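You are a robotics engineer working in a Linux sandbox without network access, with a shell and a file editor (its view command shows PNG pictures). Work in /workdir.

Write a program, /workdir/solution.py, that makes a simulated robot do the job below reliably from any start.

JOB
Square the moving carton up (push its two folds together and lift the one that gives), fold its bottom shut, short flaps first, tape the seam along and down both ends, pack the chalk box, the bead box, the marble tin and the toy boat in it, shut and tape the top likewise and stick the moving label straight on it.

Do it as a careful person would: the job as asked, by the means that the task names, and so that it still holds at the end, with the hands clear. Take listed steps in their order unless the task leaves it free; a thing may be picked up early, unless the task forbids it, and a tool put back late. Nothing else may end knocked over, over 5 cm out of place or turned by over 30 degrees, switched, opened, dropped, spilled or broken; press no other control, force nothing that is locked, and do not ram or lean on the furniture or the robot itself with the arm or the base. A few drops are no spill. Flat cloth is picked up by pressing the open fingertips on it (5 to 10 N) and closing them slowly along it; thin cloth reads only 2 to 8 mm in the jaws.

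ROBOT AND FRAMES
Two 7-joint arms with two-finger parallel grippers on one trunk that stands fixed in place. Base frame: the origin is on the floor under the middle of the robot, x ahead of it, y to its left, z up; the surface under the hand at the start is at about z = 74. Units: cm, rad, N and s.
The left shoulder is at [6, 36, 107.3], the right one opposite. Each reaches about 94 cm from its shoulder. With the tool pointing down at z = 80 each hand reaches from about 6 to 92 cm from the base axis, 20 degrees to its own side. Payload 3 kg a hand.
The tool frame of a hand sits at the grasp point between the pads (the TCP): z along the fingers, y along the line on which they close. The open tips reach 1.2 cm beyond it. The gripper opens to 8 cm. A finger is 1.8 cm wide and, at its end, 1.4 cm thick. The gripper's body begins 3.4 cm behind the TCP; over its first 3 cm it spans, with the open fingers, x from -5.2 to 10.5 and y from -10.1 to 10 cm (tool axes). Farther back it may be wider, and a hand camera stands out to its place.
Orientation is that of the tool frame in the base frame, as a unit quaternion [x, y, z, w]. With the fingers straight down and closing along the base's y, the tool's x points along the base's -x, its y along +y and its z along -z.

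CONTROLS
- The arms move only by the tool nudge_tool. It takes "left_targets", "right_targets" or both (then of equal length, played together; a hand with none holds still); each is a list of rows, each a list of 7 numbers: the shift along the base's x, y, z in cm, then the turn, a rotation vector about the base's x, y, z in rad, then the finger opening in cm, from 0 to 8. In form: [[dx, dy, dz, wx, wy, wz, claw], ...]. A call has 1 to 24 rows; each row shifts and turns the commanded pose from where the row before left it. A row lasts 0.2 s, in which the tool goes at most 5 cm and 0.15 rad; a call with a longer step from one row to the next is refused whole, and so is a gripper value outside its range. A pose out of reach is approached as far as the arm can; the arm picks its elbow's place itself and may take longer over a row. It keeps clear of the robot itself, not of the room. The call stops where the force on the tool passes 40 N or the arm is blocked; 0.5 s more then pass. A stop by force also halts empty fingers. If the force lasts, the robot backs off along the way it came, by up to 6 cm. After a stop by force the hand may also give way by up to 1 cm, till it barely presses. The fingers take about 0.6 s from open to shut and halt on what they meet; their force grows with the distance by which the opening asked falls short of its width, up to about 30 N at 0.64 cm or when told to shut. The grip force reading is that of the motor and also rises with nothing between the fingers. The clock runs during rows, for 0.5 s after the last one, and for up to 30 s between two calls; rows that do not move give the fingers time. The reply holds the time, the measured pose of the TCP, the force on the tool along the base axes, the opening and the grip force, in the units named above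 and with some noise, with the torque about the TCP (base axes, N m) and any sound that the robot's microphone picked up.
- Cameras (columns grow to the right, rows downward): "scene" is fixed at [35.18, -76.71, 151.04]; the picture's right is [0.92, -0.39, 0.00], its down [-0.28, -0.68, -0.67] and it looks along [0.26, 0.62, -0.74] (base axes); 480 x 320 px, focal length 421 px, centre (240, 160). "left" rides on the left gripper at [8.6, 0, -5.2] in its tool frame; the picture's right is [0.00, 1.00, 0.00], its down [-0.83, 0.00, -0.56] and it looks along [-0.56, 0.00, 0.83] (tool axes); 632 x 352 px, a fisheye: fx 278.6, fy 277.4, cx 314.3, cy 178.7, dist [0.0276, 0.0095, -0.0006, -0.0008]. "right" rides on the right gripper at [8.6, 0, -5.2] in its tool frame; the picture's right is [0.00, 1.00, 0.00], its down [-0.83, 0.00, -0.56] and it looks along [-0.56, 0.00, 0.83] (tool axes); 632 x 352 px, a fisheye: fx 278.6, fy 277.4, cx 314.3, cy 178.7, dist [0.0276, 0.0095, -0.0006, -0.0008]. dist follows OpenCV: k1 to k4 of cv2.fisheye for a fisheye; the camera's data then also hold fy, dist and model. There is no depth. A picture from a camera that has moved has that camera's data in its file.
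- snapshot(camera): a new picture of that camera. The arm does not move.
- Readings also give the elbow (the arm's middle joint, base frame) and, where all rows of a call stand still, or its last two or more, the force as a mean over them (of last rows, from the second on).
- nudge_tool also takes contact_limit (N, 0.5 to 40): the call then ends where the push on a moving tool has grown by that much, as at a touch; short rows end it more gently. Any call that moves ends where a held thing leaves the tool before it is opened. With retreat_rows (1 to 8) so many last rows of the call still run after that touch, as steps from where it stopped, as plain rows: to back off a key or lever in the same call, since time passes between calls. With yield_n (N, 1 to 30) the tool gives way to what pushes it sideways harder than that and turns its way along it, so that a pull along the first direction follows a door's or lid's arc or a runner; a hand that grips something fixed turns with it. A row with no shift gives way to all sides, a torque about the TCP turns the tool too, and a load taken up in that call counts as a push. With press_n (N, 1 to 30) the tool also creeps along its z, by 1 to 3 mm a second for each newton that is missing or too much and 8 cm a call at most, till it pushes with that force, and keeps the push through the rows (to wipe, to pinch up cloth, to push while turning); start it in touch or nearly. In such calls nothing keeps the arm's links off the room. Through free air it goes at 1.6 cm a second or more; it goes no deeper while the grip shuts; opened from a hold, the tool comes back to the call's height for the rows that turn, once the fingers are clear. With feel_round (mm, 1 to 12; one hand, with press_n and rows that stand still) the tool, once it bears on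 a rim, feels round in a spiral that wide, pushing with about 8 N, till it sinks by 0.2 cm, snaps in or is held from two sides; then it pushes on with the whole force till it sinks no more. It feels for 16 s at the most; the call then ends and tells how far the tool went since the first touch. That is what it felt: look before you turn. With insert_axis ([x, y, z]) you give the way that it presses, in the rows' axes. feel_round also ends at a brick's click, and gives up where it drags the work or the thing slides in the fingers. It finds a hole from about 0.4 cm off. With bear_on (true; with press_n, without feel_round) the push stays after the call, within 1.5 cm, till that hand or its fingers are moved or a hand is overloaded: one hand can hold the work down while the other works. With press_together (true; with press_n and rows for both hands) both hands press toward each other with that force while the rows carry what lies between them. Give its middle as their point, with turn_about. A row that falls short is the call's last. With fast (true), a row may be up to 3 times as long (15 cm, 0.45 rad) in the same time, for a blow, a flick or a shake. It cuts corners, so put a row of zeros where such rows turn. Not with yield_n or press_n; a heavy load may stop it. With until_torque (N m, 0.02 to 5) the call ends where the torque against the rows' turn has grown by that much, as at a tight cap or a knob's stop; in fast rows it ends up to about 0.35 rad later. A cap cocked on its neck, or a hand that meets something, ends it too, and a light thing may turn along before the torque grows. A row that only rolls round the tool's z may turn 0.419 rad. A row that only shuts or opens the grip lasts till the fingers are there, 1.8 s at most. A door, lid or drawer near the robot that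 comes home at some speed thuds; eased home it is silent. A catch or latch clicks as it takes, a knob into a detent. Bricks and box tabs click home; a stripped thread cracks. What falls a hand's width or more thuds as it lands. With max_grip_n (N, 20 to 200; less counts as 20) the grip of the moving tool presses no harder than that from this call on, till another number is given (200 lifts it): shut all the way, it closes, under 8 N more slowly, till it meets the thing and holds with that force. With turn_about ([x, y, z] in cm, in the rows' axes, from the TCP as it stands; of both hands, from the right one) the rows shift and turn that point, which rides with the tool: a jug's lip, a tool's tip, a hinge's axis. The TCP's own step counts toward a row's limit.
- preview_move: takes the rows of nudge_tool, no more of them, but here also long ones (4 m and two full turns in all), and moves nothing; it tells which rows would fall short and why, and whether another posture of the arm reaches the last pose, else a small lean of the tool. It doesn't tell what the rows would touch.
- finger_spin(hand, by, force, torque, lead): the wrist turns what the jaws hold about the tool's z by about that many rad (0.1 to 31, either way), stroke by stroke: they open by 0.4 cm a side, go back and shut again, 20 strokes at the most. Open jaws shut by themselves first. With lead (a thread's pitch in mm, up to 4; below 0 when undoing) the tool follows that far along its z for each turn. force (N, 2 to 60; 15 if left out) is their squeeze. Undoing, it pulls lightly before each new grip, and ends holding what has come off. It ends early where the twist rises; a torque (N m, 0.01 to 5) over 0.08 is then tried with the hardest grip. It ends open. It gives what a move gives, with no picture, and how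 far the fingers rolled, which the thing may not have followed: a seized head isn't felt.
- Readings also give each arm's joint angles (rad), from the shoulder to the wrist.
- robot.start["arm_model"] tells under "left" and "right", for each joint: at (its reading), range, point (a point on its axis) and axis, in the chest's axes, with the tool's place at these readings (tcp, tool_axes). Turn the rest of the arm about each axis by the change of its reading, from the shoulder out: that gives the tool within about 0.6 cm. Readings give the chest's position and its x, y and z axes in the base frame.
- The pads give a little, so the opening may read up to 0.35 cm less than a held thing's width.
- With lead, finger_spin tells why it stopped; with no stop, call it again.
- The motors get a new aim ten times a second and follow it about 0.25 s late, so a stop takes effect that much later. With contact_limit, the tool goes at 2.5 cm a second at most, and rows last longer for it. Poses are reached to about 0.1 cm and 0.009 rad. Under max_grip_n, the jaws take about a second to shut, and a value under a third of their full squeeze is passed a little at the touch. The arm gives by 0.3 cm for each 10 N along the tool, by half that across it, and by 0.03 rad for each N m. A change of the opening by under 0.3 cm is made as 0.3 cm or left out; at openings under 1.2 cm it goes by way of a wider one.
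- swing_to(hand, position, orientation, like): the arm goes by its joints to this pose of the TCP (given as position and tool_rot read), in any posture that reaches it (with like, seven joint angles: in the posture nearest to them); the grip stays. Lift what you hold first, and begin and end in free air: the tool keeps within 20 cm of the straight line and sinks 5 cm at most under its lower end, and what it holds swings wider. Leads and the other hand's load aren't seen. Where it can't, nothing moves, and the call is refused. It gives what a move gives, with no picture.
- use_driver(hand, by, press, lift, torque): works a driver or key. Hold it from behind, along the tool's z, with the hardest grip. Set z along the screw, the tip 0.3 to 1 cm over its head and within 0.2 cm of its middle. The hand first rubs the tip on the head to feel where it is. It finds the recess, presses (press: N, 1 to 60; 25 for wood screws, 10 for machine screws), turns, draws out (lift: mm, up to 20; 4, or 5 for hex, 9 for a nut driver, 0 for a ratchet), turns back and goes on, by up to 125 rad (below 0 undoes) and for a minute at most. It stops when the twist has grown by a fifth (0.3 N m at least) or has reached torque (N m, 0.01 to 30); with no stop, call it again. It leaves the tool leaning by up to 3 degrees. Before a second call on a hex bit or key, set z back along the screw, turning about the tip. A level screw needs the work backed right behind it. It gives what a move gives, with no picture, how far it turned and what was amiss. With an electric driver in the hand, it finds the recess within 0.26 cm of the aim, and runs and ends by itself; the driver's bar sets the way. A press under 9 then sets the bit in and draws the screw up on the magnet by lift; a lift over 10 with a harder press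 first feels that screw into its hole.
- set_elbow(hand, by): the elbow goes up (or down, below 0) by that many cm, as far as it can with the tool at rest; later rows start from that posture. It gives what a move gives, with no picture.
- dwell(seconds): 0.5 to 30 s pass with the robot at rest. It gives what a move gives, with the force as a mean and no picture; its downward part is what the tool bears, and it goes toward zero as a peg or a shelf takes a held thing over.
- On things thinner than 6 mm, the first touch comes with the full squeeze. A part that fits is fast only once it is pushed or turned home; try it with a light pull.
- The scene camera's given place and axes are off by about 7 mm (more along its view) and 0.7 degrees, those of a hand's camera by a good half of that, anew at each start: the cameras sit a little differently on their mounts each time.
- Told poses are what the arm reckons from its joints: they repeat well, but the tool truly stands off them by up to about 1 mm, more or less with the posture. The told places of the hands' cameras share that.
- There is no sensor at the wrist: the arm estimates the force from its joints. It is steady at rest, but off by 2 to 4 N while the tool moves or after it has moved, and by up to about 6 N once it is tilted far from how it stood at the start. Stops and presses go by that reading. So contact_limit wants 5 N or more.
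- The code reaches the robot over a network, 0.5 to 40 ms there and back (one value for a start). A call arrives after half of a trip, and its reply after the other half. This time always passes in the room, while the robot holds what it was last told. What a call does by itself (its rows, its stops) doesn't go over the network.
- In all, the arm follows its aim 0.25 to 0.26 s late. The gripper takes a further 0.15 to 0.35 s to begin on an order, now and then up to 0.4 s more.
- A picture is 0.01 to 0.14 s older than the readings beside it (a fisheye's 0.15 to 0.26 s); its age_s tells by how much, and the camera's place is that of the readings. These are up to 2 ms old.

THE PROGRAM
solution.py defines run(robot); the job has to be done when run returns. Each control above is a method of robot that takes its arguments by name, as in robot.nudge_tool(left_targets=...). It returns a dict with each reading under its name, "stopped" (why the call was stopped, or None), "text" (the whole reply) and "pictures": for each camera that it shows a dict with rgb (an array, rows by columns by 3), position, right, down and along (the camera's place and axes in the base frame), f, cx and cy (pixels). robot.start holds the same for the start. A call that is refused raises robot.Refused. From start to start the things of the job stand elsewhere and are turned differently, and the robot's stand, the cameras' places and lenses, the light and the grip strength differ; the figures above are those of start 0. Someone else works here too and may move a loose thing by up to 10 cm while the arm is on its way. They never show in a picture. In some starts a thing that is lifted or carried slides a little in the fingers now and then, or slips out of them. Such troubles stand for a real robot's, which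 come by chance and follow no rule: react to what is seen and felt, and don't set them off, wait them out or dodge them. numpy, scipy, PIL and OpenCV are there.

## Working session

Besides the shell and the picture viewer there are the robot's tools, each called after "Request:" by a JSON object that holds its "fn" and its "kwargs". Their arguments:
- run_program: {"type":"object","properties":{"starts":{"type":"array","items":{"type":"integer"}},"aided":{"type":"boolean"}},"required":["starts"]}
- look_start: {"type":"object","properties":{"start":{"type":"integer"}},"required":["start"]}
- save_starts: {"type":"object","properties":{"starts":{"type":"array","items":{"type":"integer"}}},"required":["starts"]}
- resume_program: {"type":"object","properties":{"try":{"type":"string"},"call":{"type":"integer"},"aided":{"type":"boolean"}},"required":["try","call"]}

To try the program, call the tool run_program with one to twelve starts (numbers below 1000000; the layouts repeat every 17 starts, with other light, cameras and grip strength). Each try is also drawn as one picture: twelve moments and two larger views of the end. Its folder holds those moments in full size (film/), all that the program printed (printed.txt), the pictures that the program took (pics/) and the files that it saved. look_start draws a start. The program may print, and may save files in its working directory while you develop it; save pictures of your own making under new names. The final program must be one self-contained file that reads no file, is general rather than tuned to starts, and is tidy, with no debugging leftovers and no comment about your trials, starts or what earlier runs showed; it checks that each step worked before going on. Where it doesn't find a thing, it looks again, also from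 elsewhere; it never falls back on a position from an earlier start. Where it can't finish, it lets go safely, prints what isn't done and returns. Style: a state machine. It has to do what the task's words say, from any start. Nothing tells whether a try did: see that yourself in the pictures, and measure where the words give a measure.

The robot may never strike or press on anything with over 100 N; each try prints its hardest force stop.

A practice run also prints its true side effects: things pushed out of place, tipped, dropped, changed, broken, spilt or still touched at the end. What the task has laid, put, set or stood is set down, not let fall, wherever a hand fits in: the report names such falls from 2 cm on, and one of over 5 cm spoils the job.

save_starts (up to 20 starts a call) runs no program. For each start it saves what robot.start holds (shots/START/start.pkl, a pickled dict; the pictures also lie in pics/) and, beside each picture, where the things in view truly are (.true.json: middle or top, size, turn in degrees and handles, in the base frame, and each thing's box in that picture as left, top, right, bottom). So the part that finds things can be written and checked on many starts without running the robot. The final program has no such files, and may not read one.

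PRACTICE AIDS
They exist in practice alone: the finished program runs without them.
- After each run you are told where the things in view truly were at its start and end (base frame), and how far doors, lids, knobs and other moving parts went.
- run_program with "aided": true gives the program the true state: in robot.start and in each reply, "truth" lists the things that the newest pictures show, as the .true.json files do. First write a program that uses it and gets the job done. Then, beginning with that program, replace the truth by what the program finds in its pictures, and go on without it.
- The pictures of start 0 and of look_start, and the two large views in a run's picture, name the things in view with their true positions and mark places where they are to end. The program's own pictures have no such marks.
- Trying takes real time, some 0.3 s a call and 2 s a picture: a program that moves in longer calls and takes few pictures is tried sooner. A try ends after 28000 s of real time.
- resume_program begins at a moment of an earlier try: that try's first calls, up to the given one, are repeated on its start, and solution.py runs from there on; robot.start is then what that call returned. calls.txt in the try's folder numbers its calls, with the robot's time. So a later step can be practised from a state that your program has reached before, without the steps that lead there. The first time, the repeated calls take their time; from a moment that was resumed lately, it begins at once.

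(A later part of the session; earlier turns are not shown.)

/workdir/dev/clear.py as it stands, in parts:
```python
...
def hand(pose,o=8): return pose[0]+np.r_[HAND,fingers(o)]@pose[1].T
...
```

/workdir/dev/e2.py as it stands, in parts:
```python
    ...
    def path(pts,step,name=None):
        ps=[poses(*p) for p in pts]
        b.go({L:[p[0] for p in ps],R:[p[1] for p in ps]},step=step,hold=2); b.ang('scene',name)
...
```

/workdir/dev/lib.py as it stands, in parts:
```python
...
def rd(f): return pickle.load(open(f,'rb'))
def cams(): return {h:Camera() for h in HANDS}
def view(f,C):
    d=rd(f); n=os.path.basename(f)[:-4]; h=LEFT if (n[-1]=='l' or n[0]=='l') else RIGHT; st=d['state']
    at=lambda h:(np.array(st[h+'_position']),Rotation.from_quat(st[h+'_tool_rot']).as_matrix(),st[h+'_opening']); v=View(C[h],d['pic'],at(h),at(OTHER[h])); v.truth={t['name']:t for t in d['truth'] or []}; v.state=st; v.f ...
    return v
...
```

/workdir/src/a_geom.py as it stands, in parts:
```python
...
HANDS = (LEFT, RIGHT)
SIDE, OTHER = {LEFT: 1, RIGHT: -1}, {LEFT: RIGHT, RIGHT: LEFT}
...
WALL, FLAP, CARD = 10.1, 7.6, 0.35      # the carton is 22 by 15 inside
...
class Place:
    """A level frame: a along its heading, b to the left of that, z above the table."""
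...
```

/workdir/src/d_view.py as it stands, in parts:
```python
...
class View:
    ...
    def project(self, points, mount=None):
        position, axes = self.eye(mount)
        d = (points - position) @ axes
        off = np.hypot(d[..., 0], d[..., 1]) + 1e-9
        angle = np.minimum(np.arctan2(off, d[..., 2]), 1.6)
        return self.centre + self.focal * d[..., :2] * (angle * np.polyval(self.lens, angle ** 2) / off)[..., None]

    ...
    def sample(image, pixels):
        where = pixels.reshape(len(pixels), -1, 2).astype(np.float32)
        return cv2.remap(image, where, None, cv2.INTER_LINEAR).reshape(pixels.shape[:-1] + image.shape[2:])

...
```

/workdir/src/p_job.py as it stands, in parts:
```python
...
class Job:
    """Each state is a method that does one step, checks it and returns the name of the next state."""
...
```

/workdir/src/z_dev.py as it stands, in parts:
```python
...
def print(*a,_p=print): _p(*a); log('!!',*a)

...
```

Request:
{"fn": "run_program", "kwargs": {"starts": [51,52,53,54], "aided": true}}

```text
start 51: the program ran to its end; ended at 1523 s after 1151 calls; force stops 0; side effects: none; picture: runs/066_start51/film.png
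truly, at the start (base frame, cm): moving carton middle [61.4, -2.2, 74.2], turned -95.0 degrees; chalk box middle [51.7, 17.0, 76.4], turned -4.0 degrees; moving carton inside top [56.9, -1.8, 81.8], turned -95.0 degrees; bead box middle [72.8, 25.5, 76.8], turned -4.0 degrees; marble tin middle [62.6, 25.2, 76.8], turned -91.0 degrees; toy boat middle [67.3, 16.6, 77.0], turned -5.0 degrees; moving label middle [68.9, -52.4, 82.6], turned -91.0 degrees; small yellow play board middle [61.4, 26.6, 74.5], turned -91.0 degrees; moving carton back bottom flap middle [51.1, -16.3, 75.1], turned to 0.0 degrees (shut 90.0, open 0.0); moving carton back wall middle [60.0, -17.1, 75.1], turned to 178.0 degrees (shut 90.0, open 0.0); moving carton right bottom flap middle [51.2, -19.8, 74.4], turned to -0.0 degrees (shut 90.0, open 0.0); moving carton left wall middle [61.7, 1.3, 74.8], turned to 2.0 degrees (shut 90.0, open 0.0); moving carton left bottom flap middle [53.3, 2.1, 74.8], turned to 0.0 degrees (shut 90.0, open 0.0); moving carton right wall middle [59.6, -20.7, 74.4], turned to 2.0 degrees (shut 90.0, open 0.0); moving carton left top flap middle [70.2, 0.5, 74.8], turned to 0.0 degrees (shut 90.0, open 0.0); moving carton back top flap middle [68.8, -18.0, 75.1], turned to 0.0 degrees (shut 90.0, open 0.0)
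truly, at the end (base frame, cm): moving carton middle [67.8, -6.6, 79.2], turned -42.0 degrees; moving label middle [60.6, -15.1, 84.5], turned 48.0 degrees; moving carton right top flap middle [68.2, -17.6, 83.9], turned to 89.7 degrees (shut 90.0, open 0.0); moving carton left top flap middle [57.5, -7.5, 83.9], turned to 89.7 degrees (shut 90.0, open 0.0); moving carton back top flap middle [60.5, -15.7, 84.3], turned to 89.6 degrees (shut 90.0, open 0.0); moving carton front top flap middle [65.2, -9.5, 84.3], turned to 89.5 degrees (shut 90.0, open 0.0); moving carton right wall middle [71.2, -20.1, 79.2], turned to 87.4 degrees (shut 90.0, open 0.0); moving carton left wall middle [54.5, -5.1, 79.2], turned to 87.4 degrees (shut 90.0, open 0.0); moving carton back wall middle [58.0, -18.5, 79.2], turned to 92.6 degrees (shut 90.0, open 0.0); red tape gun middle [60.5, -37.3, 78.0], turned -1.0 degrees; moving carton leaflet middle [97.1, -12.1, 87.3], turned -85.0 degrees; small brown play board middle [62.2, -44.4, 74.5], turned -91.0 degrees; label feeder middle [71.6, -52.5, 78.8], turned -91.0 degrees
truly, parts that move: moving carton back bottom flap turns from 90 (shut) to 0 (open) degrees: 0 at the start, -31.2 to 90 on the way, 90 at the end; moving carton back wall turns from 90 (shut) to 0 (open) degrees: 178 at the start, 77 to 178 on the way, 92.6 at the end; moving carton right bottom flap turns from 90 (shut) to 0 (open) degrees: -0 at the start, -1.2 to 107.3 on the way, 89.7 at the end; moving carton left wall turns from 90 (shut) to 0 (open) degrees: 2 at the start, 2 to 103 on the way, 87.4 at the end; moving carton left bottom flap turns from 90 (shut) to 0 (open) degrees: 0 at the start, -1.5 to 108.2 on the way, 89.7 at the end; moving carton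 right wall turns from 90 (shut) to 0 (open) degrees: 2 at the start, 2 to 103 on the way, 87.4 at the end; moving carton left top flap turns from 90 (shut) to 0 (open) degrees: 0 at the start, -123.3 to 93.3 on the way, 89.7 at the end; moving carton back top flap turns from 90 (shut) to 0 (open) degrees: 0 at the start, -126 to 90 on the way, 89.6 at the end
No tape is seen on the carton's right end
No tape is seen on the carton's right end
No tape is seen on the carton's right end
In take_toy: the marble tin is no longer where it was
In take_toy: the marble tin is no longer where it was
In take_toy: the marble tin is no longer where it was
No tape is seen on the carton's right end
No tape is seen on the carton's right end
No tape is seen on the carton's right end
No tape is seen on the carton's right end

start 52: the program ran to its end; ended at 263 s after 211 calls; force stops 0; side effects: none; picture: runs/066_start52/film.png
truly, at the start (base frame, cm): moving carton middle [67.8, -7.1, 74.2], turned -84.0 degrees; chalk box middle [78.0, 14.8, 76.4], turned 77.0 degrees; moving carton inside top [63.4, -7.5, 81.8], turned -84.0 degrees; bead box middle [72.9, 36.9, 76.8], turned 77.0 degrees; marble tin middle [71.6, 26.8, 76.8], turned -10.0 degrees; toy boat middle [80.9, 30.1, 77.0], turned 76.0 degrees; moving label middle [80.7, -58.0, 82.6], turned -90.0 degrees; moving carton back wall middle [69.4, -22.0, 75.1], turned to 178.0 degrees (shut 90.0, open 0.0); moving carton back bottom flap middle [60.5, -22.9, 75.1], turned to 0.0 degrees (shut 90.0, open 0.0); small yellow play board middle [70.0, 25.7, 74.5], turned -10.0 degrees; moving carton back top flap middle [78.2, -21.1, 75.1], turned to 0.0 degrees (shut 90.0, open 0.0); moving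 carton front bottom flap middle [59.0, -8.0, 74.2], turned to 0.0 degrees (shut 90.0, open 0.0); red tape gun middle [73.6, -41.6, 78.0], turned 0.0 degrees; moving carton left wall middle [67.5, -3.6, 74.8], turned to 2.0 degrees (shut 90.0, open 0.0); moving carton left bottom flap middle [59.0, -4.5, 74.8], turned to 0.0 degrees (shut 90.0, open 0.0); moving carton front top flap middle [76.7, -6.2, 74.2], turned to 0.0 degrees (shut 90.0, open 0.0)
truly, at the end (base frame, cm): moving carton middle [57.7, -16.7, 86.6], turned -68.0 degrees; chalk box middle [78.1, 15.0, 76.4], turned 78.0 degrees; moving carton inside top [64.8, -13.7, 91.1], turned -68.0 degrees; bead box middle [72.9, 37.1, 76.8], turned 78.0 degrees; marble tin middle [71.7, 27.0, 76.8], turned -9.0 degrees; toy boat middle [80.9, 30.3, 77.0], turned 77.0 degrees; moving label middle [80.7, -58.0, 82.6], turned -90.0 degrees; moving carton left bottom flap middle [60.4, -3.0, 95.1], turned to -1.5 degrees (shut 90.0, open 0.0); moving carton right bottom flap middle [69.0, -23.8, 95.1], turned to -1.3 degrees (shut 90.0, open 0.0); moving carton back bottom flap middle [72.3, -9.9, 95.5], turned to -10.9 degrees (shut 90.0, open 0.0); moving carton front bottom flap middle [56.7, -17.1, 95.4], turned to -16.3 degrees (shut 90.0, open 0.0); moving carton left wall middle [60.4, -3.1, 86.6], turned to 92.7 degrees (shut 90.0, open 0.0); moving carton right wall middle [69.0, -23.7, 86.6], turned to 92.7 degrees (shut 90.0, open 0.0); moving carton back wall middle [71.7, -10.1, 86.6], turned to 87.3 degrees (shut 90.0, open 0.0); moving carton left top flap middle [60.4, -3.0, 78.2], turned to -0.2 degrees (shut 90.0, open 0.0); moving carton right top flap middle [68.9, -23.7, 78.2], turned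 to 0.3 degrees (shut 90.0, open 0.0)
truly, parts that move: moving carton back wall turns from 90 (shut) to 0 (open) degrees: 178 at the start, 85.8 to 178 on the way, 87.3 at the end; moving carton back bottom flap turns from 90 (shut) to 0 (open) degrees: 0 at the start, -27.3 to 0.1 on the way, -10.9 at the end; moving carton back top flap turns from 90 (shut) to 0 (open) degrees: 0 at the start, -0.2 to 0.3 on the way, 0.3 at the end; moving carton front bottom flap turns from 90 (shut) to 0 (open) degrees: 0 at the start, -37.1 to 0.3 on the way, -16.3 at the end; moving carton left wall turns from 90 (shut) to 0 (open) degrees: 2 at the start, 2 to 94.2 on the way, 92.7 at the end; moving carton left bottom flap turns from 90 (shut) to 0 (open) degrees: 0 at the start, -1.5 to 0 on the way, -1.5 at the end; moving carton front top flap turns from 90 (shut) to 0 (open) degrees: 0 at the start, -1.2 to 1.2 on the way, 0.1 at the end; moving carton left top flap turns from 90 (shut) to 0 (open) degrees: 0 at the start, -0.2 to 0 on the way, -0.2 at the end
In square: a move ended early (out of reach)
In square: a move ended early (out of reach)
In square: a move ended early (out of reach)
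In square: a move ended early (out of reach)
In square: a move ended early (out of reach)
Not done: squaring the carton up, shutting and taping the bottom, packing the chalk box, packing the bead box, packing the marble tin, packing the toy boat, shutting and taping the top, sticking the label on

start 53: the program ran to its end; ended at 1939 s after 1436 calls; force stops 2, the hardest at 45 N; side effects: none; picture: runs/066_start53/film.png
truly, at the start (base frame, cm): moving carton middle [48.2, 5.6, 74.2], turned -72.0 degrees; chalk box middle [42.5, 29.0, 76.4], turned -4.0 degrees; moving carton inside top [43.9, 4.2, 81.8], turned -72.0 degrees; bead box middle [63.6, 37.4, 76.8], turned -4.0 degrees; marble tin middle [53.4, 37.1, 76.8], turned -91.0 degrees; toy boat middle [58.1, 28.5, 77.0], turned -5.0 degrees; moving label middle [63.1, -44.9, 82.6], turned -87.0 degrees; small yellow play board middle [52.1, 38.6, 74.5], turned -91.0 degrees; moving carton left top flap middle [55.2, 11.6, 74.8], turned to 0.0 degrees (shut 90.0, open 0.0); red tape gun middle [55.0, -29.0, 78.0], turned 3.0 degrees; moving carton left wall middle [47.1, 8.9, 74.8], turned to 2.0 degrees (shut 90.0, open 0.0); moving carton back top flap middle [61.3, -5.9, 75.1], turned to 0.0 degrees (shut 90.0, open 0.0); moving carton right wall middle [53.9, -12.0, 74.4], turned to 2.0 degrees (shut 90.0, open 0.0); moving carton front top flap middle [56.6, 8.3, 74.2], turned to 0.0 degrees (shut 90.0, open 0.0); moving carton back wall middle [52.8, -8.7, 75.1], turned to 178.0 degrees (shut 90.0, open 0.0); tennis ball middle [77.0, 51.8, 77.3], turned 83.0 degrees
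truly, at the end (base frame, cm): moving carton middle [62.9, -1.0, 79.2], turned -48.0 degrees; moving label middle [63.1, -44.9, 82.6], turned -87.0 degrees; moving carton left top flap middle [52.6, -0.8, 83.9], turned to 89.7 degrees (shut 90.0, open 0.0); moving carton right top flap middle [62.2, -11.9, 83.9], turned to 89.7 degrees (shut 90.0, open 0.0); moving carton back top flap middle [54.8, -9.2, 84.4], turned to 88.8 degrees (shut 90.0, open 0.0); moving carton front top flap middle [60.1, -3.5, 84.3], turned to 89.5 degrees (shut 90.0, open 0.0); moving carton left wall middle [49.9, 1.9, 79.2], turned to 87.4 degrees (shut 90.0, open 0.0); moving carton right wall middle [64.9, -14.7, 79.2], turned to 87.4 degrees (shut 90.0, open 0.0); moving carton back wall middle [51.9, -11.7, 79.2], turned to 92.6 degrees (shut 90.0, open 0.0); red tape gun middle [53.5, -29.1, 78.0], turned 7.0 degrees; label feeder middle [65.7, -44.8, 78.8], turned -87.0 degrees
truly, parts that move: moving carton left top flap turns from 90 (shut) to 0 (open) degrees: 0 at the start, -123.8 to 93.3 on the way, 89.7 at the end; moving carton left wall turns from 90 (shut) to 0 (open) degrees: 2 at the start, 2 to 103.1 on the way, 87.4 at the end; moving carton back top flap turns from 90 (shut) to 0 (open) degrees: 0 at the start, -127.6 to 90 on the way, 88.8 at the end; moving carton right wall turns from 90 (shut) to 0 (open) degrees: 2 at the start, 2 to 103.1 on the way, 87.4 at the end; moving carton front top flap turns from 90 (shut) to 0 (open) degrees: 0 at the start, -124.4 to 90 on the way, 89.5 at the end; moving carton back wall turns from 90 (shut) to 0 (open) degrees: 178 at the start, 76.9 to 178 on the way, 92.6 at the end; moving carton right bottom flap turns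 from 90 (shut) to 0 (open) degrees: -0 at the start, -1.4 to 107.7 on the way, 89.7 at the end; moving carton back bottom flap turns from 90 (shut) to 0 (open) degrees: 0 at the start, -32.6 to 90.1 on the way, 90 at the end
In hold_shut: a move ended early (stopped in row 2 (left hand): the force on the tool passed its limit at 42 N (the readings are from after the stop); the commanded pose is now the measured one)
No tape is seen on the carton's left end
No tape is seen on the carton's left end
In fold_long: a move ended early (stopped in row 4 (left hand): the force on the tool passed its limit at 45 N (the readings are from after the stop) (hand on the other arm); the commanded pose is now the measured one)
No tape is seen on the carton's left end and right end
No tape is seen on the carton's left end and right end
No tape is seen on the carton's left end and right end
No tape is seen on the carton's left end and right end
No tape is seen on the carton's left end and right end
No tape is seen on the carton's left end and right end
No tape is seen on the carton's left end and right end
No tape is seen on the carton's left end and right end
No tape is seen on the carton's left end and right end
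No tape is seen on the carton's left end and right end
Not done: shutting and taping the top, sticking the label on

start 54: the program ran to its end; ended at 963 s after 716 calls; force stops 1, the hardest at 44 N; side effects: none; picture: runs/066_start54/film.png
truly, at the start (base frame, cm): moving carton middle [65.5, 13.1, 74.2], turned -96.0 degrees; chalk box middle [52.5, 32.3, 76.4], turned -3.0 degrees; moving carton inside top [61.1, 13.5, 81.8], turned -96.0 degrees; bead box middle [73.5, 41.0, 76.8], turned -3.0 degrees; marble tin middle [63.3, 40.6, 76.8], turned -90.0 degrees; toy boat middle [68.1, 32.0, 77.0], turned -4.0 degrees; moving label middle [70.0, -37.1, 82.6], turned -92.0 degrees; moving carton back bottom flap middle [55.2, -1.0, 75.1], turned to 0.0 degrees (shut 90.0, open 0.0); moving carton right bottom flap middle [55.3, -4.5, 74.4], turned to -0.0 degrees (shut 90.0, open 0.0); small yellow play board middle [62.0, 42.0, 74.5], turned -90.0 degrees; moving carton back wall middle [64.1, -1.8, 75.1], turned to 178.0 degrees (shut 90.0, open 0.0); moving carton right wall middle [63.7, -5.3, 74.4], turned to 2.0 degrees (shut 90.0, open 0.0); red tape gun middle [63.5, -20.5, 78.0], turned -2.0 degrees; moving carton front bottom flap middle [56.7, 14.0, 74.2], turned to 0.0 degrees (shut 90.0, open 0.0); moving carton back top flap middle [72.9, -2.7, 75.1], turned to 0.0 degrees (shut 90.0, open 0.0); small brown play board middle [63.3, -29.0, 74.5], turned -92.0 degrees
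truly, at the end (base frame, cm): moving carton middle [65.4, 9.4, 79.2], turned -31.0 degrees; moving label middle [60.4, -0.2, 84.5], turned 60.0 degrees; moving carton right top flap middle [68.0, -1.3, 83.9], turned to 89.7 degrees (shut 90.0, open 0.0); moving carton left top flap middle [55.5, 6.5, 83.9], turned to 89.7 degrees (shut 90.0, open 0.0); moving carton front top flap middle [63.4, 6.1, 84.3], turned to 89.9 degrees (shut 90.0, open 0.0); moving carton back top flap middle [60.0, -0.9, 84.3], turned to 89.7 degrees (shut 90.0, open 0.0); moving carton right wall middle [71.4, -3.1, 79.2], turned to 87.4 degrees (shut 90.0, open 0.0); moving carton left wall middle [52.1, 8.3, 79.2], turned to 87.4 degrees (shut 90.0, open 0.0); moving carton back wall middle [58.1, -4.2, 79.2], turned to 92.6 degrees (shut 90.0, open 0.0); red tape gun middle [63.0, -19.5, 78.0], turned -2.0 degrees; moving carton leaflet middle [93.7, 16.1, 87.3], turned -89.0 degrees; small brown play board middle [63.3, -29.0, 74.5], turned -92.0 degrees; label feeder middle [72.6, -37.2, 78.8], turned -92.0 degrees
truly, parts that move: moving carton back bottom flap turns from 90 (shut) to 0 (open) degrees: 0 at the start, -32.1 to 90 on the way, 90 at the end; moving carton right bottom flap turns from 90 (shut) to 0 (open) degrees: -0 at the start, -1.4 to 106.9 on the way, 89.7 at the end; moving carton back wall turns from 90 (shut) to 0 (open) degrees: 178 at the start, 77.7 to 178 on the way, 92.6 at the end; moving carton right wall turns from 90 (shut) to 0 (open) degrees: 2 at the start, 2 to 102.3 on the way, 87.4 at the end; moving carton front bottom flap turns from 90 (shut) to 0 (open) degrees: 0 at the start, -31 to 90 on the way, 90 at the end; moving carton back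 top flap turns from 90 (shut) to 0 (open) degrees: 0 at the start, -129.2 to 90.3 on the way, 89.7 at the end; moving carton left bottom flap turns from 90 (shut) to 0 (open) degrees: 0 at the start, 0 to 108.2 on the way, 89.7 at the end; moving carton left wall turns from 90 (shut) to 0 (open) degrees: 2 at the start, 2 to 102.3 on the way, 87.4 at the end
In turn_over: a move ended early (stopped in row 3 (right hand): the force on the tool passed its limit at 44 N (the readings are from after the stop); the commanded pose is now the measured one)
No tape is seen on the carton's left end and right end
No tape is seen on the carton's right end
In press_label: a move ended early (out of reach)
```

```bash
cd /workdir && cat dev/sum.sh dev/seg.sh; dev/sum.sh 066 | cut -c1-200 | head -70; ls runs/066_start51 | grep check_seam | head -30
```

```text
#!/bin/bash
# sum.sh RUN : states, troubles and odd replies of each start
for d in /workdir/runs/$1_start*; do echo "--- $(basename $d): $(grep '^==' $d/log.txt | tail -1) last $(grep '^#' $d/log.txt | tail -1 | cut -d' ' -f1,2) snaps $(grep -c snap $d/log.txt)"; awk '/^==/{s=$2} /^!!|REFUSED|Error|stopped|out of reach|preview|slid|left the|thud|leant/{print "  " s ": " $0}' $d/log.txt | sed 's/ q\[[^]]*\]//g; s/ (the readings are.*//; s/, approached as far as the arm can//; s/ (1 is at the shoulder)//' | cut -c1-${W:-190} | head -${2:-10}; done
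#!/bin/bash
# seg.sh RUN START STATE K [NSTATES]: the K-th visit of a state
awk -v s=$3 -v k=$4 -v m=${5:-1} '/^==/{if(p&&++c>=m)exit; if($2==s&&++n==k&&!p){p=1;c=0}} p' /workdir/runs/$1_start$2/log.txt | grep -v '^  File\|^      \|^Traceback' | sed "${Q:-s/ q\[[^]]*\]//g}; s/ (the readings are.*//; s/, approached as far as the arm can//; s/; the commanded pose.*//" | cut -c1-${W:-170}
--- 066_start51: == check_label 1140 1514s last #1148 1522s snaps 9
  check_seam: !! No tape is seen on the carton's right end
  check_seam: !! No tape is seen on the carton's right end
  check_seam: !! No tape is seen on the carton's right end
  take_toy: !! In take_toy: the marble tin is no longer where it was
  take_toy: !! In take_toy: the marble tin is no longer where it was
  take_toy: !! In take_toy: the marble tin is no longer where it was
  pack_toy: #635 828s L[59.8 -18.1 79.7] F[-0.6 0.3 2.2] o5.3 stopped in row 14 (left hand): the force on the tool changed by as much as was asked; the commanded pose now lies on the row's l
  check_seam: !! No tape is seen on the carton's right end
  check_seam: !! No tape is seen on the carton's right end
  check_seam: !! No tape is seen on the carton's right end
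--- 066_start52: == give_up 210 260s last #211 263s snaps 0
  square: #86 120s L[70.8 -6.1 96.9] F[-1.4 -2.8 3.4] o0.3 R[57.3 -28.7 96.8] F[3.0 1.6 2.4] o0.3 left hand out of reach: row 4 (row 4: the arm is stretched; short by 0.3 cm and 0.035 rad)
  square: !! In square: a move ended early (out of reach)
  square: #89 125s L[71.0 -5.8 97.5] F[1.0 -1.3 0.3] o3.3 R[56.6 -29.4 98.1] F[1.7 2.0 0.8] o3.3 left hand out of reach: row 1 (row 1: the arm is stretched; short by 0.9 cm and 0.0 rad)
  square: #103 preview left hand would fall short: row 3 (row 3: the arm is stretched; short by 3.4 cm and 0.524 rad; no clear posture reaches the last pose from here)
  square: #107 preview left hand would fall short: row 3 (row 3: the arm is stretched; short by 3.3 cm and 0.524 rad; no clear posture reaches the last pose from here)
  square: #116 154s L[70.7 -6.4 96.8] F[1.2 -4.4 1.8] o0.3 R[56.7 -29.1 96.3] F[5.4 1.6 5.7] o0.3 left hand out of reach: row 5 (row 5: the arm is stretched; short by 0.8 cm and 0.122 rad)
  square: !! In square: a move ended early (out of reach)
  square: #119 158s L[70.9 -5.9 97.4] F[2.4 -0.1 -0.5] o3.3 R[55.8 -29.7 97.4] F[0.9 -0.6 1.7] o3.3 left hand out of reach: row 1 (row 1: the arm is stretched; short by 0.9 cm and 0.0 rad)
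  square: #135 preview left hand would fall short: row 3 (row 3: the arm is stretched; short by 3.3 cm and 0.506 rad; no clear posture reaches the last pose from here)
  square: #145 189s L[70.8 -6.1 96.8] F[1.0 -1.1 4.0] o0.3 R[56.7 -29.1 96.3] F[4.8 1.9 4.7] o0.3 left hand out of reach: row 5 (row 5: the arm is stretched; short by 0.7 cm and 0.122 rad)
--- 066_start53: == give_up 1435 1937s last #1436 1938s snaps 14
  hold_shut: #136 180s L[53.5 1.4 96.0] F[1.1 -0.5 7.9] o8.0 stopped in row 2 (left hand): the force on the tool passed its limit at 42 N
  hold_shut: !! In hold_shut: a move ended early (stopped in row 2 (left hand): the force on the tool passed its limit at 42 N
  check_seam: !! No tape is seen on the carton's left end
  check_seam: !! No tape is seen on the carton's left end
  pack_toy: #549 742s L[60.5 -10.2 79.7] F[1.2 -1.1 0.0] o5.2 stopped in row 14 (left hand): the force on the tool changed by as much as was asked; the commanded pose now lies on the row's l
  fold_long: #607 806s R[54.2 -7.0 90.7] F[5.1 -0.1 5.0] o8.0 stopped in row 4 (left hand): the force on the tool passed its limit at 45 N
  fold_long: !! In fold_long: a move ended early (stopped in row 4 (left hand): the force on the tool passed its limit at 45 N
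  check_seam: !! No tape is seen on the carton's left end and right end
  check_seam: !! No tape is seen on the carton's left end and right end
  check_seam: !! No tape is seen on the carton's left end and right end
--- 066_start54: == check_label 705 953s last #713 962s snaps 5
  turn_over: #216 298s L[46.1 14.7 90.1] F[-0.1 -2.6 -0.4] o8.0 R[70.4 -7.4 92.0] F[-0.6 -0.3 2.8] o8.0 stopped in row 3 (right hand): the force on the tool passed its limit at 44 N
  turn_over: !! In turn_over: a move ended early (stopped in row 3 (right hand): the force on the tool passed its limit at 44 N
  pack_toy: #363 482s L[60.0 -2.4 79.7] F[-0.6 -2.5 2.4] o5.3 stopped in row 14 (left hand): the force on the tool changed by as much as was asked; the commanded pose now lies on the row's l
  check_seam: !! No tape is seen on the carton's left end and right end
  check_seam: !! No tape is seen on the carton's right end
  hold_shut: #590 785s R[72.4 -7.3 117.1] F[0.7 0.1 1.2] o8.0 right hand out of reach: row 4 (row 4: the arm is stretched; short by 3.2 cm and 0.0 rad)
  stick_label: #687 preview right hand would fall short: row 3 (row 3: joint 7 at its end; short by 1.6 cm and 0.0 rad; no clear posture reaches the last pose from here; it does with the too
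  stick_label: #697 938s L[56.8 1.9 86.8] F[-0.5 -1.1 -0.4] o3.6 R[69.9 -6.1 92.3] F[-1.6 0.6 -0.5] o1.3 right hand out of reach: row 2 (row 2: joint 7 at its end; short by 1.1 cm and 0.0 ra
  press_label: #704 952s L[62.4 -1.4 86.9] F[-1.6 -1.8 -0.1] o3.6 left hand out of reach: row 1 (row 1: the arm would meet the other arm; short by 0.7 cm and 0.0 rad)
  press_label: !! In press_label: a move ended early (out of reach)
1017_check_seam_l.pkl
1017_check_seam_l.png
1018_check_seam_r.pkl
1018_check_seam_r.png
1098_check_seam_l.pkl
1098_check_seam_l.png
1099_check_seam_r.pkl
1099_check_seam_r.png
211_check_seam_l.pkl
211_check_seam_l.png
212_check_seam_r.pkl
212_check_seam_r.png
293_check_seam_l.pkl
293_check_seam_l.png
294_check_seam_r.pkl
294_check_seam_r.png
375_check_seam_l.pkl
375_check_seam_l.png
376_check_seam_r.pkl
376_check_seam_r.png
455_check_seam_l.pkl
455_check_seam_l.png
456_check_seam_r.pkl
456_check_seam_r.png
774_check_seam_l.pkl
774_check_seam_l.png
775_check_seam_r.pkl
775_check_seam_r.png
854_check_seam_l.pkl
854_check_seam_l.png
```

```bash
cd /workdir && cat dev/mont.py | head -20; python3 dev/mont.py runs/066_start51 2 1 '21[12]_check_seam_*.png' '77[45]_check_seam_*.png'
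```

```text
import cv2,numpy as np,sys,glob,os
# usage: mont.py rundir cols scale name[:flip][@x0,y0,x1,y1] ...
d=sys.argv[1]
if not os.path.isdir(d): d=sorted(glob.glob('/workdir/runs/*'),key=os.path.getmtime)[-1] if d=='last' else glob.glob('/workdir/runs/%s_*'%d)[0]
cols=int(sys.argv[2]); sc=float(sys.argv[3]); ims=[]
for n in sys.argv[4:]:
    crop=None
    if '@' in n: n,c=n.split('@'); crop=list(map(int,c.split(',')))
    fl=n.endswith(':f'); n=n.split(':')[0]
    for f in sorted(glob.glob(os.path.join(d,n+'.png'))):
        im=cv2.imread(f)
        if crop: im=im[crop[1]:crop[3],crop[0]:crop[2]]
        if fl: im=im[::-1,::-1]
        im=cv2.resize(im,None,fx=sc,fy=sc,interpolation=cv2.INTER_CUBIC if sc>1 else cv2.INTER_AREA)
        cv2.putText(im,os.path.basename(f)[:-4],(4,16),0,0.55,(255,255,0),1,cv2.LINE_AA); ims.append(im)
H=max(i.shape[0] for i in ims); W=max(i.shape[1] for i in ims); rows=-(-len(ims)//cols)
out=np.zeros((rows*H,cols*W,3),np.uint8)
for k,i in enumerate(ims): out[k//cols*H:k//cols*H+i.shape[0],k%cols*W:k%cols*W+i.shape[1]]=i
cv2.imwrite('/workdir/tmp/m.png',out); print(d,out.shape)Traceback (most recent call last):
  File "/workdir/dev/mont.py", line 16, in <module>
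    H=max(i.shape[0] for i in ims); W=max(i.shape[1] for i in ims); rows=-(-len(ims)//cols)
ValueError: max() iterable argument is empty
```

View /workdir/tmp/m.png

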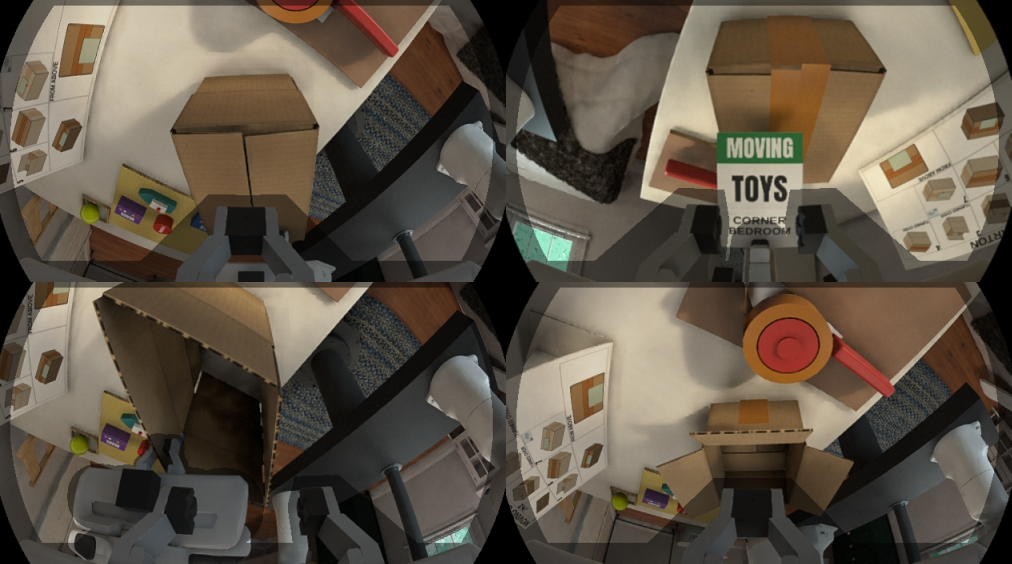

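```bash
cd /workdir && python3 dev/mont.py runs/066_start51 2 1 '21[12]_check_seam_*' '77[45]_check_seam_*'
```

```text
runs/066_start51 (704, 1264, 3)
```

View /workdir/tmp/m.png

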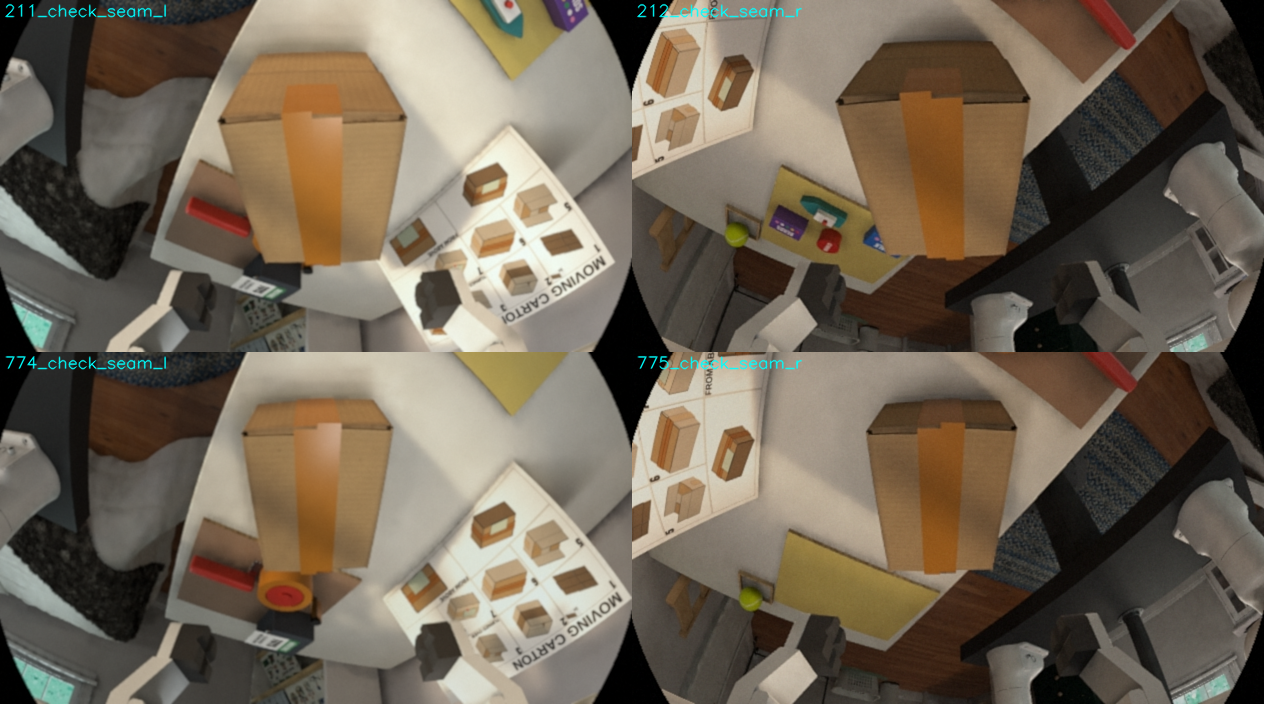

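```bash
cd /workdir && cat dev/lib.py | head -70; cat > tmp/tp.py <<'E'
exec(open('/workdir/dev/lib.py').read())
import glob,os,pickle
for st in (51,53,54):
    d='runs/066_start%d'%st
    cks=sorted(glob.glob(d+'/ck_*.pkl'),key=lambda f:int(os.path.basename(f).split('_')[1]))
    for f in sorted(glob.glob(d+'/*_check_seam_?.pkl')+glob.glob(d+'/*_hold_shut_?.pkl'),key=lambda f:int(os.path.basename(f).split('_')[0])):
        n=int(os.path.basename(f).split('_')[0]); print(st,os.path.basename(f),end=' ')
        break
E
python3 tmp/tp.py | tail -3
```

```text
import glob,sys,os,pickle,json
exec(''.join(open(f).read() for f in sorted(glob.glob('/workdir/src/[a-y]_*.py'))))
np.set_printoptions(precision=1, suppress=True, linewidth=220)
def best(hand,poses):
    q=postures(hand,poses[0])
    if not len(q): return -9,None,None
    r,e=follow(hand,q,poses); i=np.argmax(r); return r[i],q[i],e[i]
def rd(f): return pickle.load(open(f,'rb'))
def cams(): return {h:Camera() for h in HANDS}
def view(f,C):
    d=rd(f); n=os.path.basename(f)[:-4]; h=LEFT if (n[-1]=='l' or n[0]=='l') else RIGHT; st=d['state']
    at=lambda h:(np.array(st[h+'_position']),Rotation.from_quat(st[h+'_tool_rot']).as_matrix(),st[h+'_opening']); v=View(C[h],d['pic'],at(h),at(OTHER[h])); v.truth={t['name']:t for t in d['truth'] or []}; v.state=st; v.file=f; v.hand=h; v.raw=d['pic']['rgb']
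    return v
def draw(v,fits,k=1):
    im=(v.raw*(.55+.45*v.free[...,None])).astype(np.uint8); im=cv2.resize(im,None,fx=k,fy=k,interpolation=cv2.INTER_CUBIC)
    for f in fits:
        for vv,index,shares,pix,nor,w in f.pairs:
            if vv is v:
                m=v.project(on_slabs(f.shape(*f.values),index,shares)); ok=(np.linalg.norm(m-pix,axis=1)<2.1)&(w>.25)
                for p,o in zip(m,ok): cv2.circle(im,tuple(int((x+.5)*k*16-8) for x in p),12,(0,255,0) if o else (255,0,0),-1,cv2.LINE_AA,4)
    return im
def layout(s):
    """all that is known of a layout at its start"""
    T={}
    fs=[f for k in range(s%17,400,17) for f in glob.glob('/workdir/shots/%d/pics/*.true.json'%k)]
    for f in fs:
        for t in json.load(open(f))['things']: T[t['name']]=t
    for k in range(s%17,400,17):
        for f in glob.glob('/workdir/runs/*_start%d/[lr][12].pkl'%k)+glob.glob('/workdir/runs/*_start%d/00?_survey*.pkl'%k):
            try:
                for t in rd(f)['truth'] or []: T.setdefault(t['name'],t)
            except Exception: pass
    return T
def show(ims,cols=2,scale=1):
    ims=[cv2.resize(i,None,fx=scale,fy=scale,interpolation=cv2.INTER_AREA if scale<1 else cv2.INTER_CUBIC) for i in ims]
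    H=max(i.shape[0] for i in ims); W=max(i.shape[1] for i in ims); out=np.zeros((-(-len(ims)//cols)*H,cols*W,3),np.uint8)
    for k,i in enumerate(ims): out[k//cols*H:k//cols*H+i.shape[0],k%cols*W:k%cols*W+i.shape[1]]=i if i.ndim==3 else i[...,None]
    cv2.imwrite('/workdir/tmp/m.png',out[...,::-1])
def start_of(f): return int(f.split('_start')[1].split('/')[0])
def runviews(d,pat='*'):
    """views of a run with the cameras as calibrated there"""
    d=glob.glob('/workdir/runs/%s*'%d)[0]; ck=rd(sorted(glob.glob(d+'/ck_*.pkl'))[-1]); C=cams()
    for h in HANDS: C[h].__dict__.update(ck['cams'][h])
    return [view(f,C) for f in sorted(glob.glob(d+'/[0-9]*_%s.pkl'%pat))]
def ortho(v,P,z,ar,br,res=20):
    A,B=np.meshgrid(np.arange(ar[0],ar[1],1/res),np.arange(br[1],br[0],-1/res))
    im=v.sample(v.raw,v.project(P(0,0,z)+A[...,None]*P.a+B[...,None]*P.b)).copy(); ov=im.copy()
    for a in range(int(np.ceil(ar[0])),int(ar[1])+1):
        x=int((a-ar[0])*res); cv2.line(ov,(x,0),(x,9999),(0,255,255),1)
        if a%2==0: cv2.putText(im,str(a),(x+1,10),0,.35,(0,0,255),1); cv2.putText(ov,str(a),(x+1,10),0,.35,(0,0,255),1)
    for b in range(int(np.ceil(br[0])),int(br[1])+1):
        y=int((br[1]-b)*res); cv2.line(ov,(0,y),(9999,y),(0,255,255),1)
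        if b%2==0: cv2.putText(im,str(b),(1,y-1),0,.35,(0,0,255),1); cv2.putText(ov,str(b),(1,y-1),0,.35,(0,0,255),1)
    return cv2.addWeighted(im,.8,ov,.2,0)
def job(run,state,k=0):
    ck=rd(sorted(glob.glob('runs/%s/ck_*_%s.pkl'%(run,state)))[k]); un=lambda v:Place(*v[1:]) if isinstance(v,tuple) and len(v)==4 and isinstance(v[0],str) else {k:un(x) for k,x in v.items()} if isinstance(v,dict) else v
    j=Job.__new__(Job); j.__dict__.update(un(ck['job'])); j.boards=un(ck['eyes'])['boards']; j.ck=ck; return j
51 138_hold_shut_r.pkl 53 187_hold_shut_r.pkl 54 133_hold_shut_r.pkl 
```

```bash
cd /workdir && cat >> dev/lib.py <<'E'
num=lambda f:int(os.path.basename(f).split('_')[0 if os.path.basename(f)[0].isdigit() else 1])
def visits(run,state):
    """(job after the state, views taken in it) for each visit of a state"""
    d='/workdir/runs/'+run; cks=sorted(glob.glob(d+'/ck_*.pkl'),key=lambda f:(num(f),os.path.getmtime(f))); C=cams()
    for h in HANDS: C[h].__dict__.update(rd(cks[-1])['cams'][h])
    un=lambda v:Place(*v[1:]) if isinstance(v,tuple) and len(v)==4 and isinstance(v[0],str) else {k:un(x) for k,x in v.items()} if isinstance(v,dict) else v
    for a,b in zip(cks,cks[1:]+[None]):
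        if a.endswith('_%s.pkl'%state):
            ck=rd(b or a); j=Job.__new__(Job); j.__dict__.update(un(ck['job'])); j.boards=un(ck['eyes'])['boards']; j.ck=ck
            j.before=un(rd(a)['job'])
            yield j,[view(f,C) for f in sorted(glob.glob(d+'/[0-9]*_%s_?.pkl'%state),key=num) if num(a)<num(f)<=(num(b) if b else 1e9)]
E
cat > tmp/tp.py <<'E'
exec(open('/workdir/dev/lib.py').read())
np.set_printoptions(precision=2)
for st in (51,53,54):
  for state in ('hold_shut','check_seam'):
    seen=set()
    for j,vs in visits('066_start%d'%st,state):
        if not vs or j.bottom_up in seen: continue
        seen.add(j.bottom_up)
        box=j.box; top=j.rim+CARD
        for v in vs[-2:]:
            side=SIDE[v.hand]; out=[]
            for z in (1.4,2,3,4,5,6):
                p=box(side*(11+CARD),0,top-z); px=v.project(p+np.outer((-4,4,-.9,.9),box.b)); t=v.sample(v.tint,px); d=(t[2:]-t[:2]).mean(0); out.append('%5.2f %5.2f %5.2f|'%tuple(d))
            print(st,state[:4],int(j.bottom_up),v.hand[0],*out)
E
python3 tmp/tp.py
```

```text
51 hold 1 r -0.00  0.01  0.02| -0.00  0.00  0.02| -0.01  0.00  0.01|  0.00  0.01  0.00|  0.00 -0.00 -0.00| -0.00 -0.01  0.01|
51 hold 0 r -0.00  0.00  0.01| -0.00  0.00  0.00|  0.00  0.02 -0.02|  0.02  0.02 -0.03|  0.06  0.00  0.02|  0.07 -0.04  0.09|
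51 chec 1 l  0.16  0.26 -0.09|  0.15  0.24 -0.07|  0.16  0.26 -0.07|  0.15  0.22 -0.07|  0.15  0.23 -0.09|  0.05  0.08 -0.03|
51 chec 1 r  0.10  0.01  0.09|  0.10  0.01  0.06|  0.09  0.01  0.06|  0.07 -0.04  0.12|  0.06 -0.04  0.12|  0.05  0.00  0.06|
51 chec 0 l  0.12  0.14 -0.03|  0.12  0.13 -0.02|  0.12  0.11 -0.01|  0.12  0.13 -0.01|  0.12  0.13  0.02|  0.11  0.12  0.01|
51 chec 0 r  0.08 -0.02  0.08|  0.07 -0.04  0.08|  0.06 -0.05  0.09|  0.06 -0.05  0.09|  0.06 -0.04  0.08|  0.06 -0.05  0.10|
53 hold 1 r -0.01  0.02  0.01| -0.00  0.01  0.01| -0.01  0.02 -0.01|  0.00 -0.01 -0.01|  0.01  0.00 -0.02|  0.00  0.00  0.01|
53 hold 0 r -0.00 -0.01  0.02| -0.01  0.00  0.01| -0.01 -0.01  0.01|  0.01 -0.01  0.02|  0.06 -0.00  0.03|  0.07 -0.03  0.09|
53 chec 1 l  0.11  0.05  0.06|  0.10  0.03  0.08|  0.10  0.02  0.07|  0.08  0.01  0.10|  0.07  0.00  0.11|  0.08 -0.00  0.07|
53 chec 1 r  0.12  0.10  0.01|  0.12  0.07 -0.01|  0.10  0.06  0.01|  0.10  0.05  0.03|  0.10  0.01  0.06|  0.08  0.04  0.03|
53 chec 0 l  0.03 -0.09  0.25|  0.07 -0.05  0.12|  0.06 -0.05  0.13|  0.06 -0.05  0.12|  0.06 -0.05  0.16|  0.05 -0.03  0.17|
53 chec 0 r  0.09  0.02  0.13|  0.06 -0.03  0.12|  0.06 -0.05  0.12|  0.06 -0.06  0.14|  0.06 -0.04  0.11|  0.07 -0.04  0.09|
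54 hold 1 r  0.00 -0.02  0.02| -0.00  0.01  0.03|  0.01  0.00 -0.03|  0.01 -0.02 -0.00|  0.00 -0.00 -0.00|  0.02  0.00  0.00|
54 hold 0 r -0.01 -0.00  0.03|  0.00 -0.01 -0.00| -0.01  0.01  0.01|  0.02  0.02 -0.02|  0.07 -0.03  0.03|  0.07 -0.05  0.09|
54 chec 1 l  0.15  0.23 -0.04|  0.16  0.21 -0.05|  0.16  0.19 -0.05|  0.12  0.19 -0.01|  0.12  0.19 -0.04|  0.06  0.08 -0.02|
54 chec 1 r  0.13  0.11 -0.03|  0.13  0.10 -0.02|  0.12  0.12 -0.01|  0.11  0.06  0.01|  0.11  0.08  0.02|  0.04  0.03 -0.01|
54 chec 0 l -0.01  0.01  0.02| -0.00  0.00 -0.01| -0.00  0.00  0.01|  0.03  0.05 -0.00|  0.12  0.18 -0.02|  0.13  0.18 -0.02|
54 chec 0 r  0.02  0.05  0.03| -0.00  0.02  0.01| -0.01  0.01  0.02|  0.03 -0.05  0.09|  0.02 -0.10  0.19|  0.00 -0.11  0.24|
```

```bash
cd /workdir && grep -n '^==' runs/066_start54/log.txt | awk '{printf "%s:%s ",$2,$3}'; echo; dev/seg.sh 066 54 aim_gun 2 2 | cut -c1-150; ls runs/066_start54 | grep 'check_seam.*png'
```

```text
survey:0 place_flat:25 check_flat:37 open_up:47 check_flat:58 stand_up:63 square:80 check_open:93 fold_short:98 check_open:107 fold_long:112 hold_shut:124 take_gun:133 aim_gun:148 tape:152 return_gun:189 check_seam:199 turn_over:204 check_seam:217 turn_over:228 check_open:249 spread:261 check_open:275 spread:280 check_open:288 take_toy:293 pack_toy:305 check_toy:315 take_toy:318 pack_toy:330 check_toy:340 take_toy:343 pack_toy:355 check_toy:365 take_toy:368 pack_toy:380 check_toy:390 check_open:393 fold_short:398 check_open:407 fold_long:412 hold_shut:424 take_gun:433 aim_gun:448 tape:452 return_gun:489 check_seam:499 hold_shut:504 take_gun:515 aim_gun:530 tape:534 return_gun:569 check_seam:579 hold_shut:584 take_gun:594 aim_gun:609 tape:613 return_gun:651 check_seam:661 take_label:666 stick_label:677 press_label:697 check_label:705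 
== aim_gun 448 585s
#449 588s sw R[66.4 -13.7 113.5] F[-2.8 -0.1 -6.8] o2.2 
#450 589s sw R[79.8 -21.2 103.0] F[-3.9 -0.3 -5.5] o2.2 
   fit [0.2 0.0 0.7] 0.32
   gun err centre [-0.3 0.2 -0.2] handle [-0.2 0.1 -0.2]
#452 592s R[77.5 -18.6 91.1] F[-3.2 -0.1 -5.0] o2.2 
== tape 452 592s
#453 593s R[77.3 -18.4 91.1] F[-2.0 0.5 -6.0] o2.2 
#454 594s R[77.1 -18.3 91.2] F[-0.9 -0.8 -6.6] o2.2 
#455 595s R[76.9 -18.1 91.2] F[-1.7 1.5 -5.0] o2.2 
#456 596s R[76.8 -17.9 91.1] F[-2.4 -0.1 -4.8] o2.2 
#457 598s R[76.7 -17.8 91.1] F[-1.7 -2.0 -5.1] o2.2 
#458 599s R[76.5 -17.8 91.2] F[1.6 -2.9 -6.9] o2.2 heard: rip
#459 601s R[78.0 -19.2 93.4] F[-3.4 -1.1 -7.8] o2.2 
#460 602s sw R[76.4 -17.5 97.4] F[-3.1 -0.6 -5.6] o2.2 
#461 604s sw R[74.2 -15.1 100.8] F[-2.0 0.0 -6.8] o2.2 
#462 605s sw R[71.5 -12.1 103.5] F[-1.6 0.2 -5.6] o2.2 
#463 607s sw R[68.5 -8.9 105.3] F[-3.0 0.5 -9.0] o2.2 
#464 608s sw R[65.2 -5.3 106.1] F[-3.0 -1.2 -5.3] o2.2 
#465 609s R[65.2 -5.3 105.9] F[-2.5 -0.6 -6.1] o2.2 
#466 610s R[65.2 -5.4 105.6] F[-3.9 0.6 -7.9] o2.2 
#467 611s R[65.2 -5.4 105.4] F[-3.3 -0.3 -5.2] o2.2 
#468 612s R[65.2 -5.4 105.2] F[-2.2 0.1 -5.0] o2.2 
#469 614s R[65.2 -5.4 105.0] F[-1.7 0.2 -2.2] o2.2 
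#470 615s R[65.2 -5.4 105.0] F[-1.5 -0.2 2.6] o2.2 heard: snap, rip
#471 618s R[58.2 2.3 105.0] F[-1.2 -0.8 3.1] o2.2 heard: rip, rip
#472 622s L[61.3 14.7 89.2] F[-0.4 0.3 1.0] o6.0 
#473 626s R[47.2 14.0 104.5] F[-1.9 -0.6 2.5] o2.2 heard: rip, rip, rip
#474 629s R[36.3 25.9 91.9] F[-3.5 -1.3 -8.3] o2.2 
#475 630s L[58.2 11.7 87.2] F[-0.3 -0.7 1.4] o6.0 
#476 632s L[58.3 11.7 85.9] F[-5.2 0.7 10.6] o6.0 
#477 634s R[36.5 25.8 92.0] F[-1.6 0.0 -7.3] o2.2 
#478 635s R[36.6 25.6 91.9] F[-2.7 2.2 -7.5] o2.2 
#479 636s R[36.8 25.4 92.0] F[-1.5 1.0 -6.6] o2.2 
#480 637s R[36.9 25.3 92.0] F[-4.7 2.9 -4.9] o2.2 
#481 638s R[37.0 25.1 92.2] F[-4.6 2.4 -3.3] o2.2 
#482 639s R[37.0 25.1 92.2] F[-6.7 3.8 -2.2] o2.2 
#483 641s R[36.9 25.2 91.2] F[-9.1 6.5 -0.6] o2.2 
#484 642s R[36.9 25.2 89.6] F[-8.5 8.0 1.6] o2.4 
#485 644s R[36.8 25.3 88.0] F[-11.0 9.4 1.7] o2.6 
#486 647s R[45.1 16.4 98.5] F[-1.8 0.8 -6.3] o2.3 
#487 649s R[39.8 22.1 99.2] F[-1.8 1.9 -5.5] o2.3 heard: snap
#488 651s L[58.5 31.1 96.2] F[-1.6 -1.4 -0.6] o6.0 R[39.8 22.2 111.2] F[-2.1 1.0 -5.5] o2.3 
#489 653s R[57.6 3.0 113.2] F[-1.5 1.7 -5.3] o2.2 
203_check_seam_l.png
204_check_seam_r.png
227_check_seam_l.png
228_check_seam_r.png
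503_check_seam_l.png
504_check_seam_r.png
583_check_seam_l.png
584_check_seam_r.png
665_check_seam_l.png
666_check_seam_r.png
```

```bash
cd /workdir && python3 dev/mont.py runs/066_start54 2 1 '50[34]_check_seam_*' '58[34]_check_seam_*' '66[56]_check_seam_*'; dev/seg.sh 066 54 return_gun 2 2 | cut -c1-170;
```

```text
runs/066_start54 (1056, 1264, 3)
== return_gun 489 653s
#491 657s R[58.4 -21.6 100.1] F[0.6 0.4 -4.3] o2.2 
   fit [0.2 -0.1 1.4] 0.38
   gun err centre [0.2 -0.1 -0.0] handle [0.2 0.0 0.1]
#493 659s R[58.4 -21.5 81.1] F[-1.2 1.1 -5.6] o2.2 
#494 661s R[58.5 -21.6 78.2] F[0.8 2.7 -3.5] o2.2 
#495 663s R[58.4 -21.6 78.2] F[-0.5 0.1 -0.8] o7.0 
#496 664s R[55.6 -21.4 83.5] F[0.0 -0.7 -0.8] o7.0 
#497 665s sw R[58.3 -21.6 93.1] F[0.1 1.7 -0.4] o7.0 
#498 666s sw R[58.3 -21.6 102.1] F[0.0 1.1 0.1] o7.0 
   fit [58.6 -21.5 -2.8] 0.92
   fit [50.9 -21.1 177.4] 0.64
   fit [58.6 -21.4 -2.7] 0.85
   gun centre [63.6 -20.0 74.0] -2.7
   T red tape gun {'centre': [63.4, -20.1, 78.0], 'yaw': -2.0, 'tilt': 0, 'handles': [[54.0, -21.5, 78.0]]}
== check_seam 499 666s
#502 670s L[49.4 11.8 107.7] F[-0.6 -1.0 -0.4] o8.0 R[65.6 -5.9 107.8] F[-0.6 3.3 -1.0] o8.0 
   fit [59.7 2.6 142.0 92.6 87.7 77.6 86.9 82.9] 0.89
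   A btf=90 bw=93 ftf=90 ltf=90 lw=87 rbf=90 rtf=90 rw=87 ([64.1, 8.8, 79.2], -39.0, 90) [59.3, 2.8, 74.8]
!! No tape is seen on the carton's left end and right end
```

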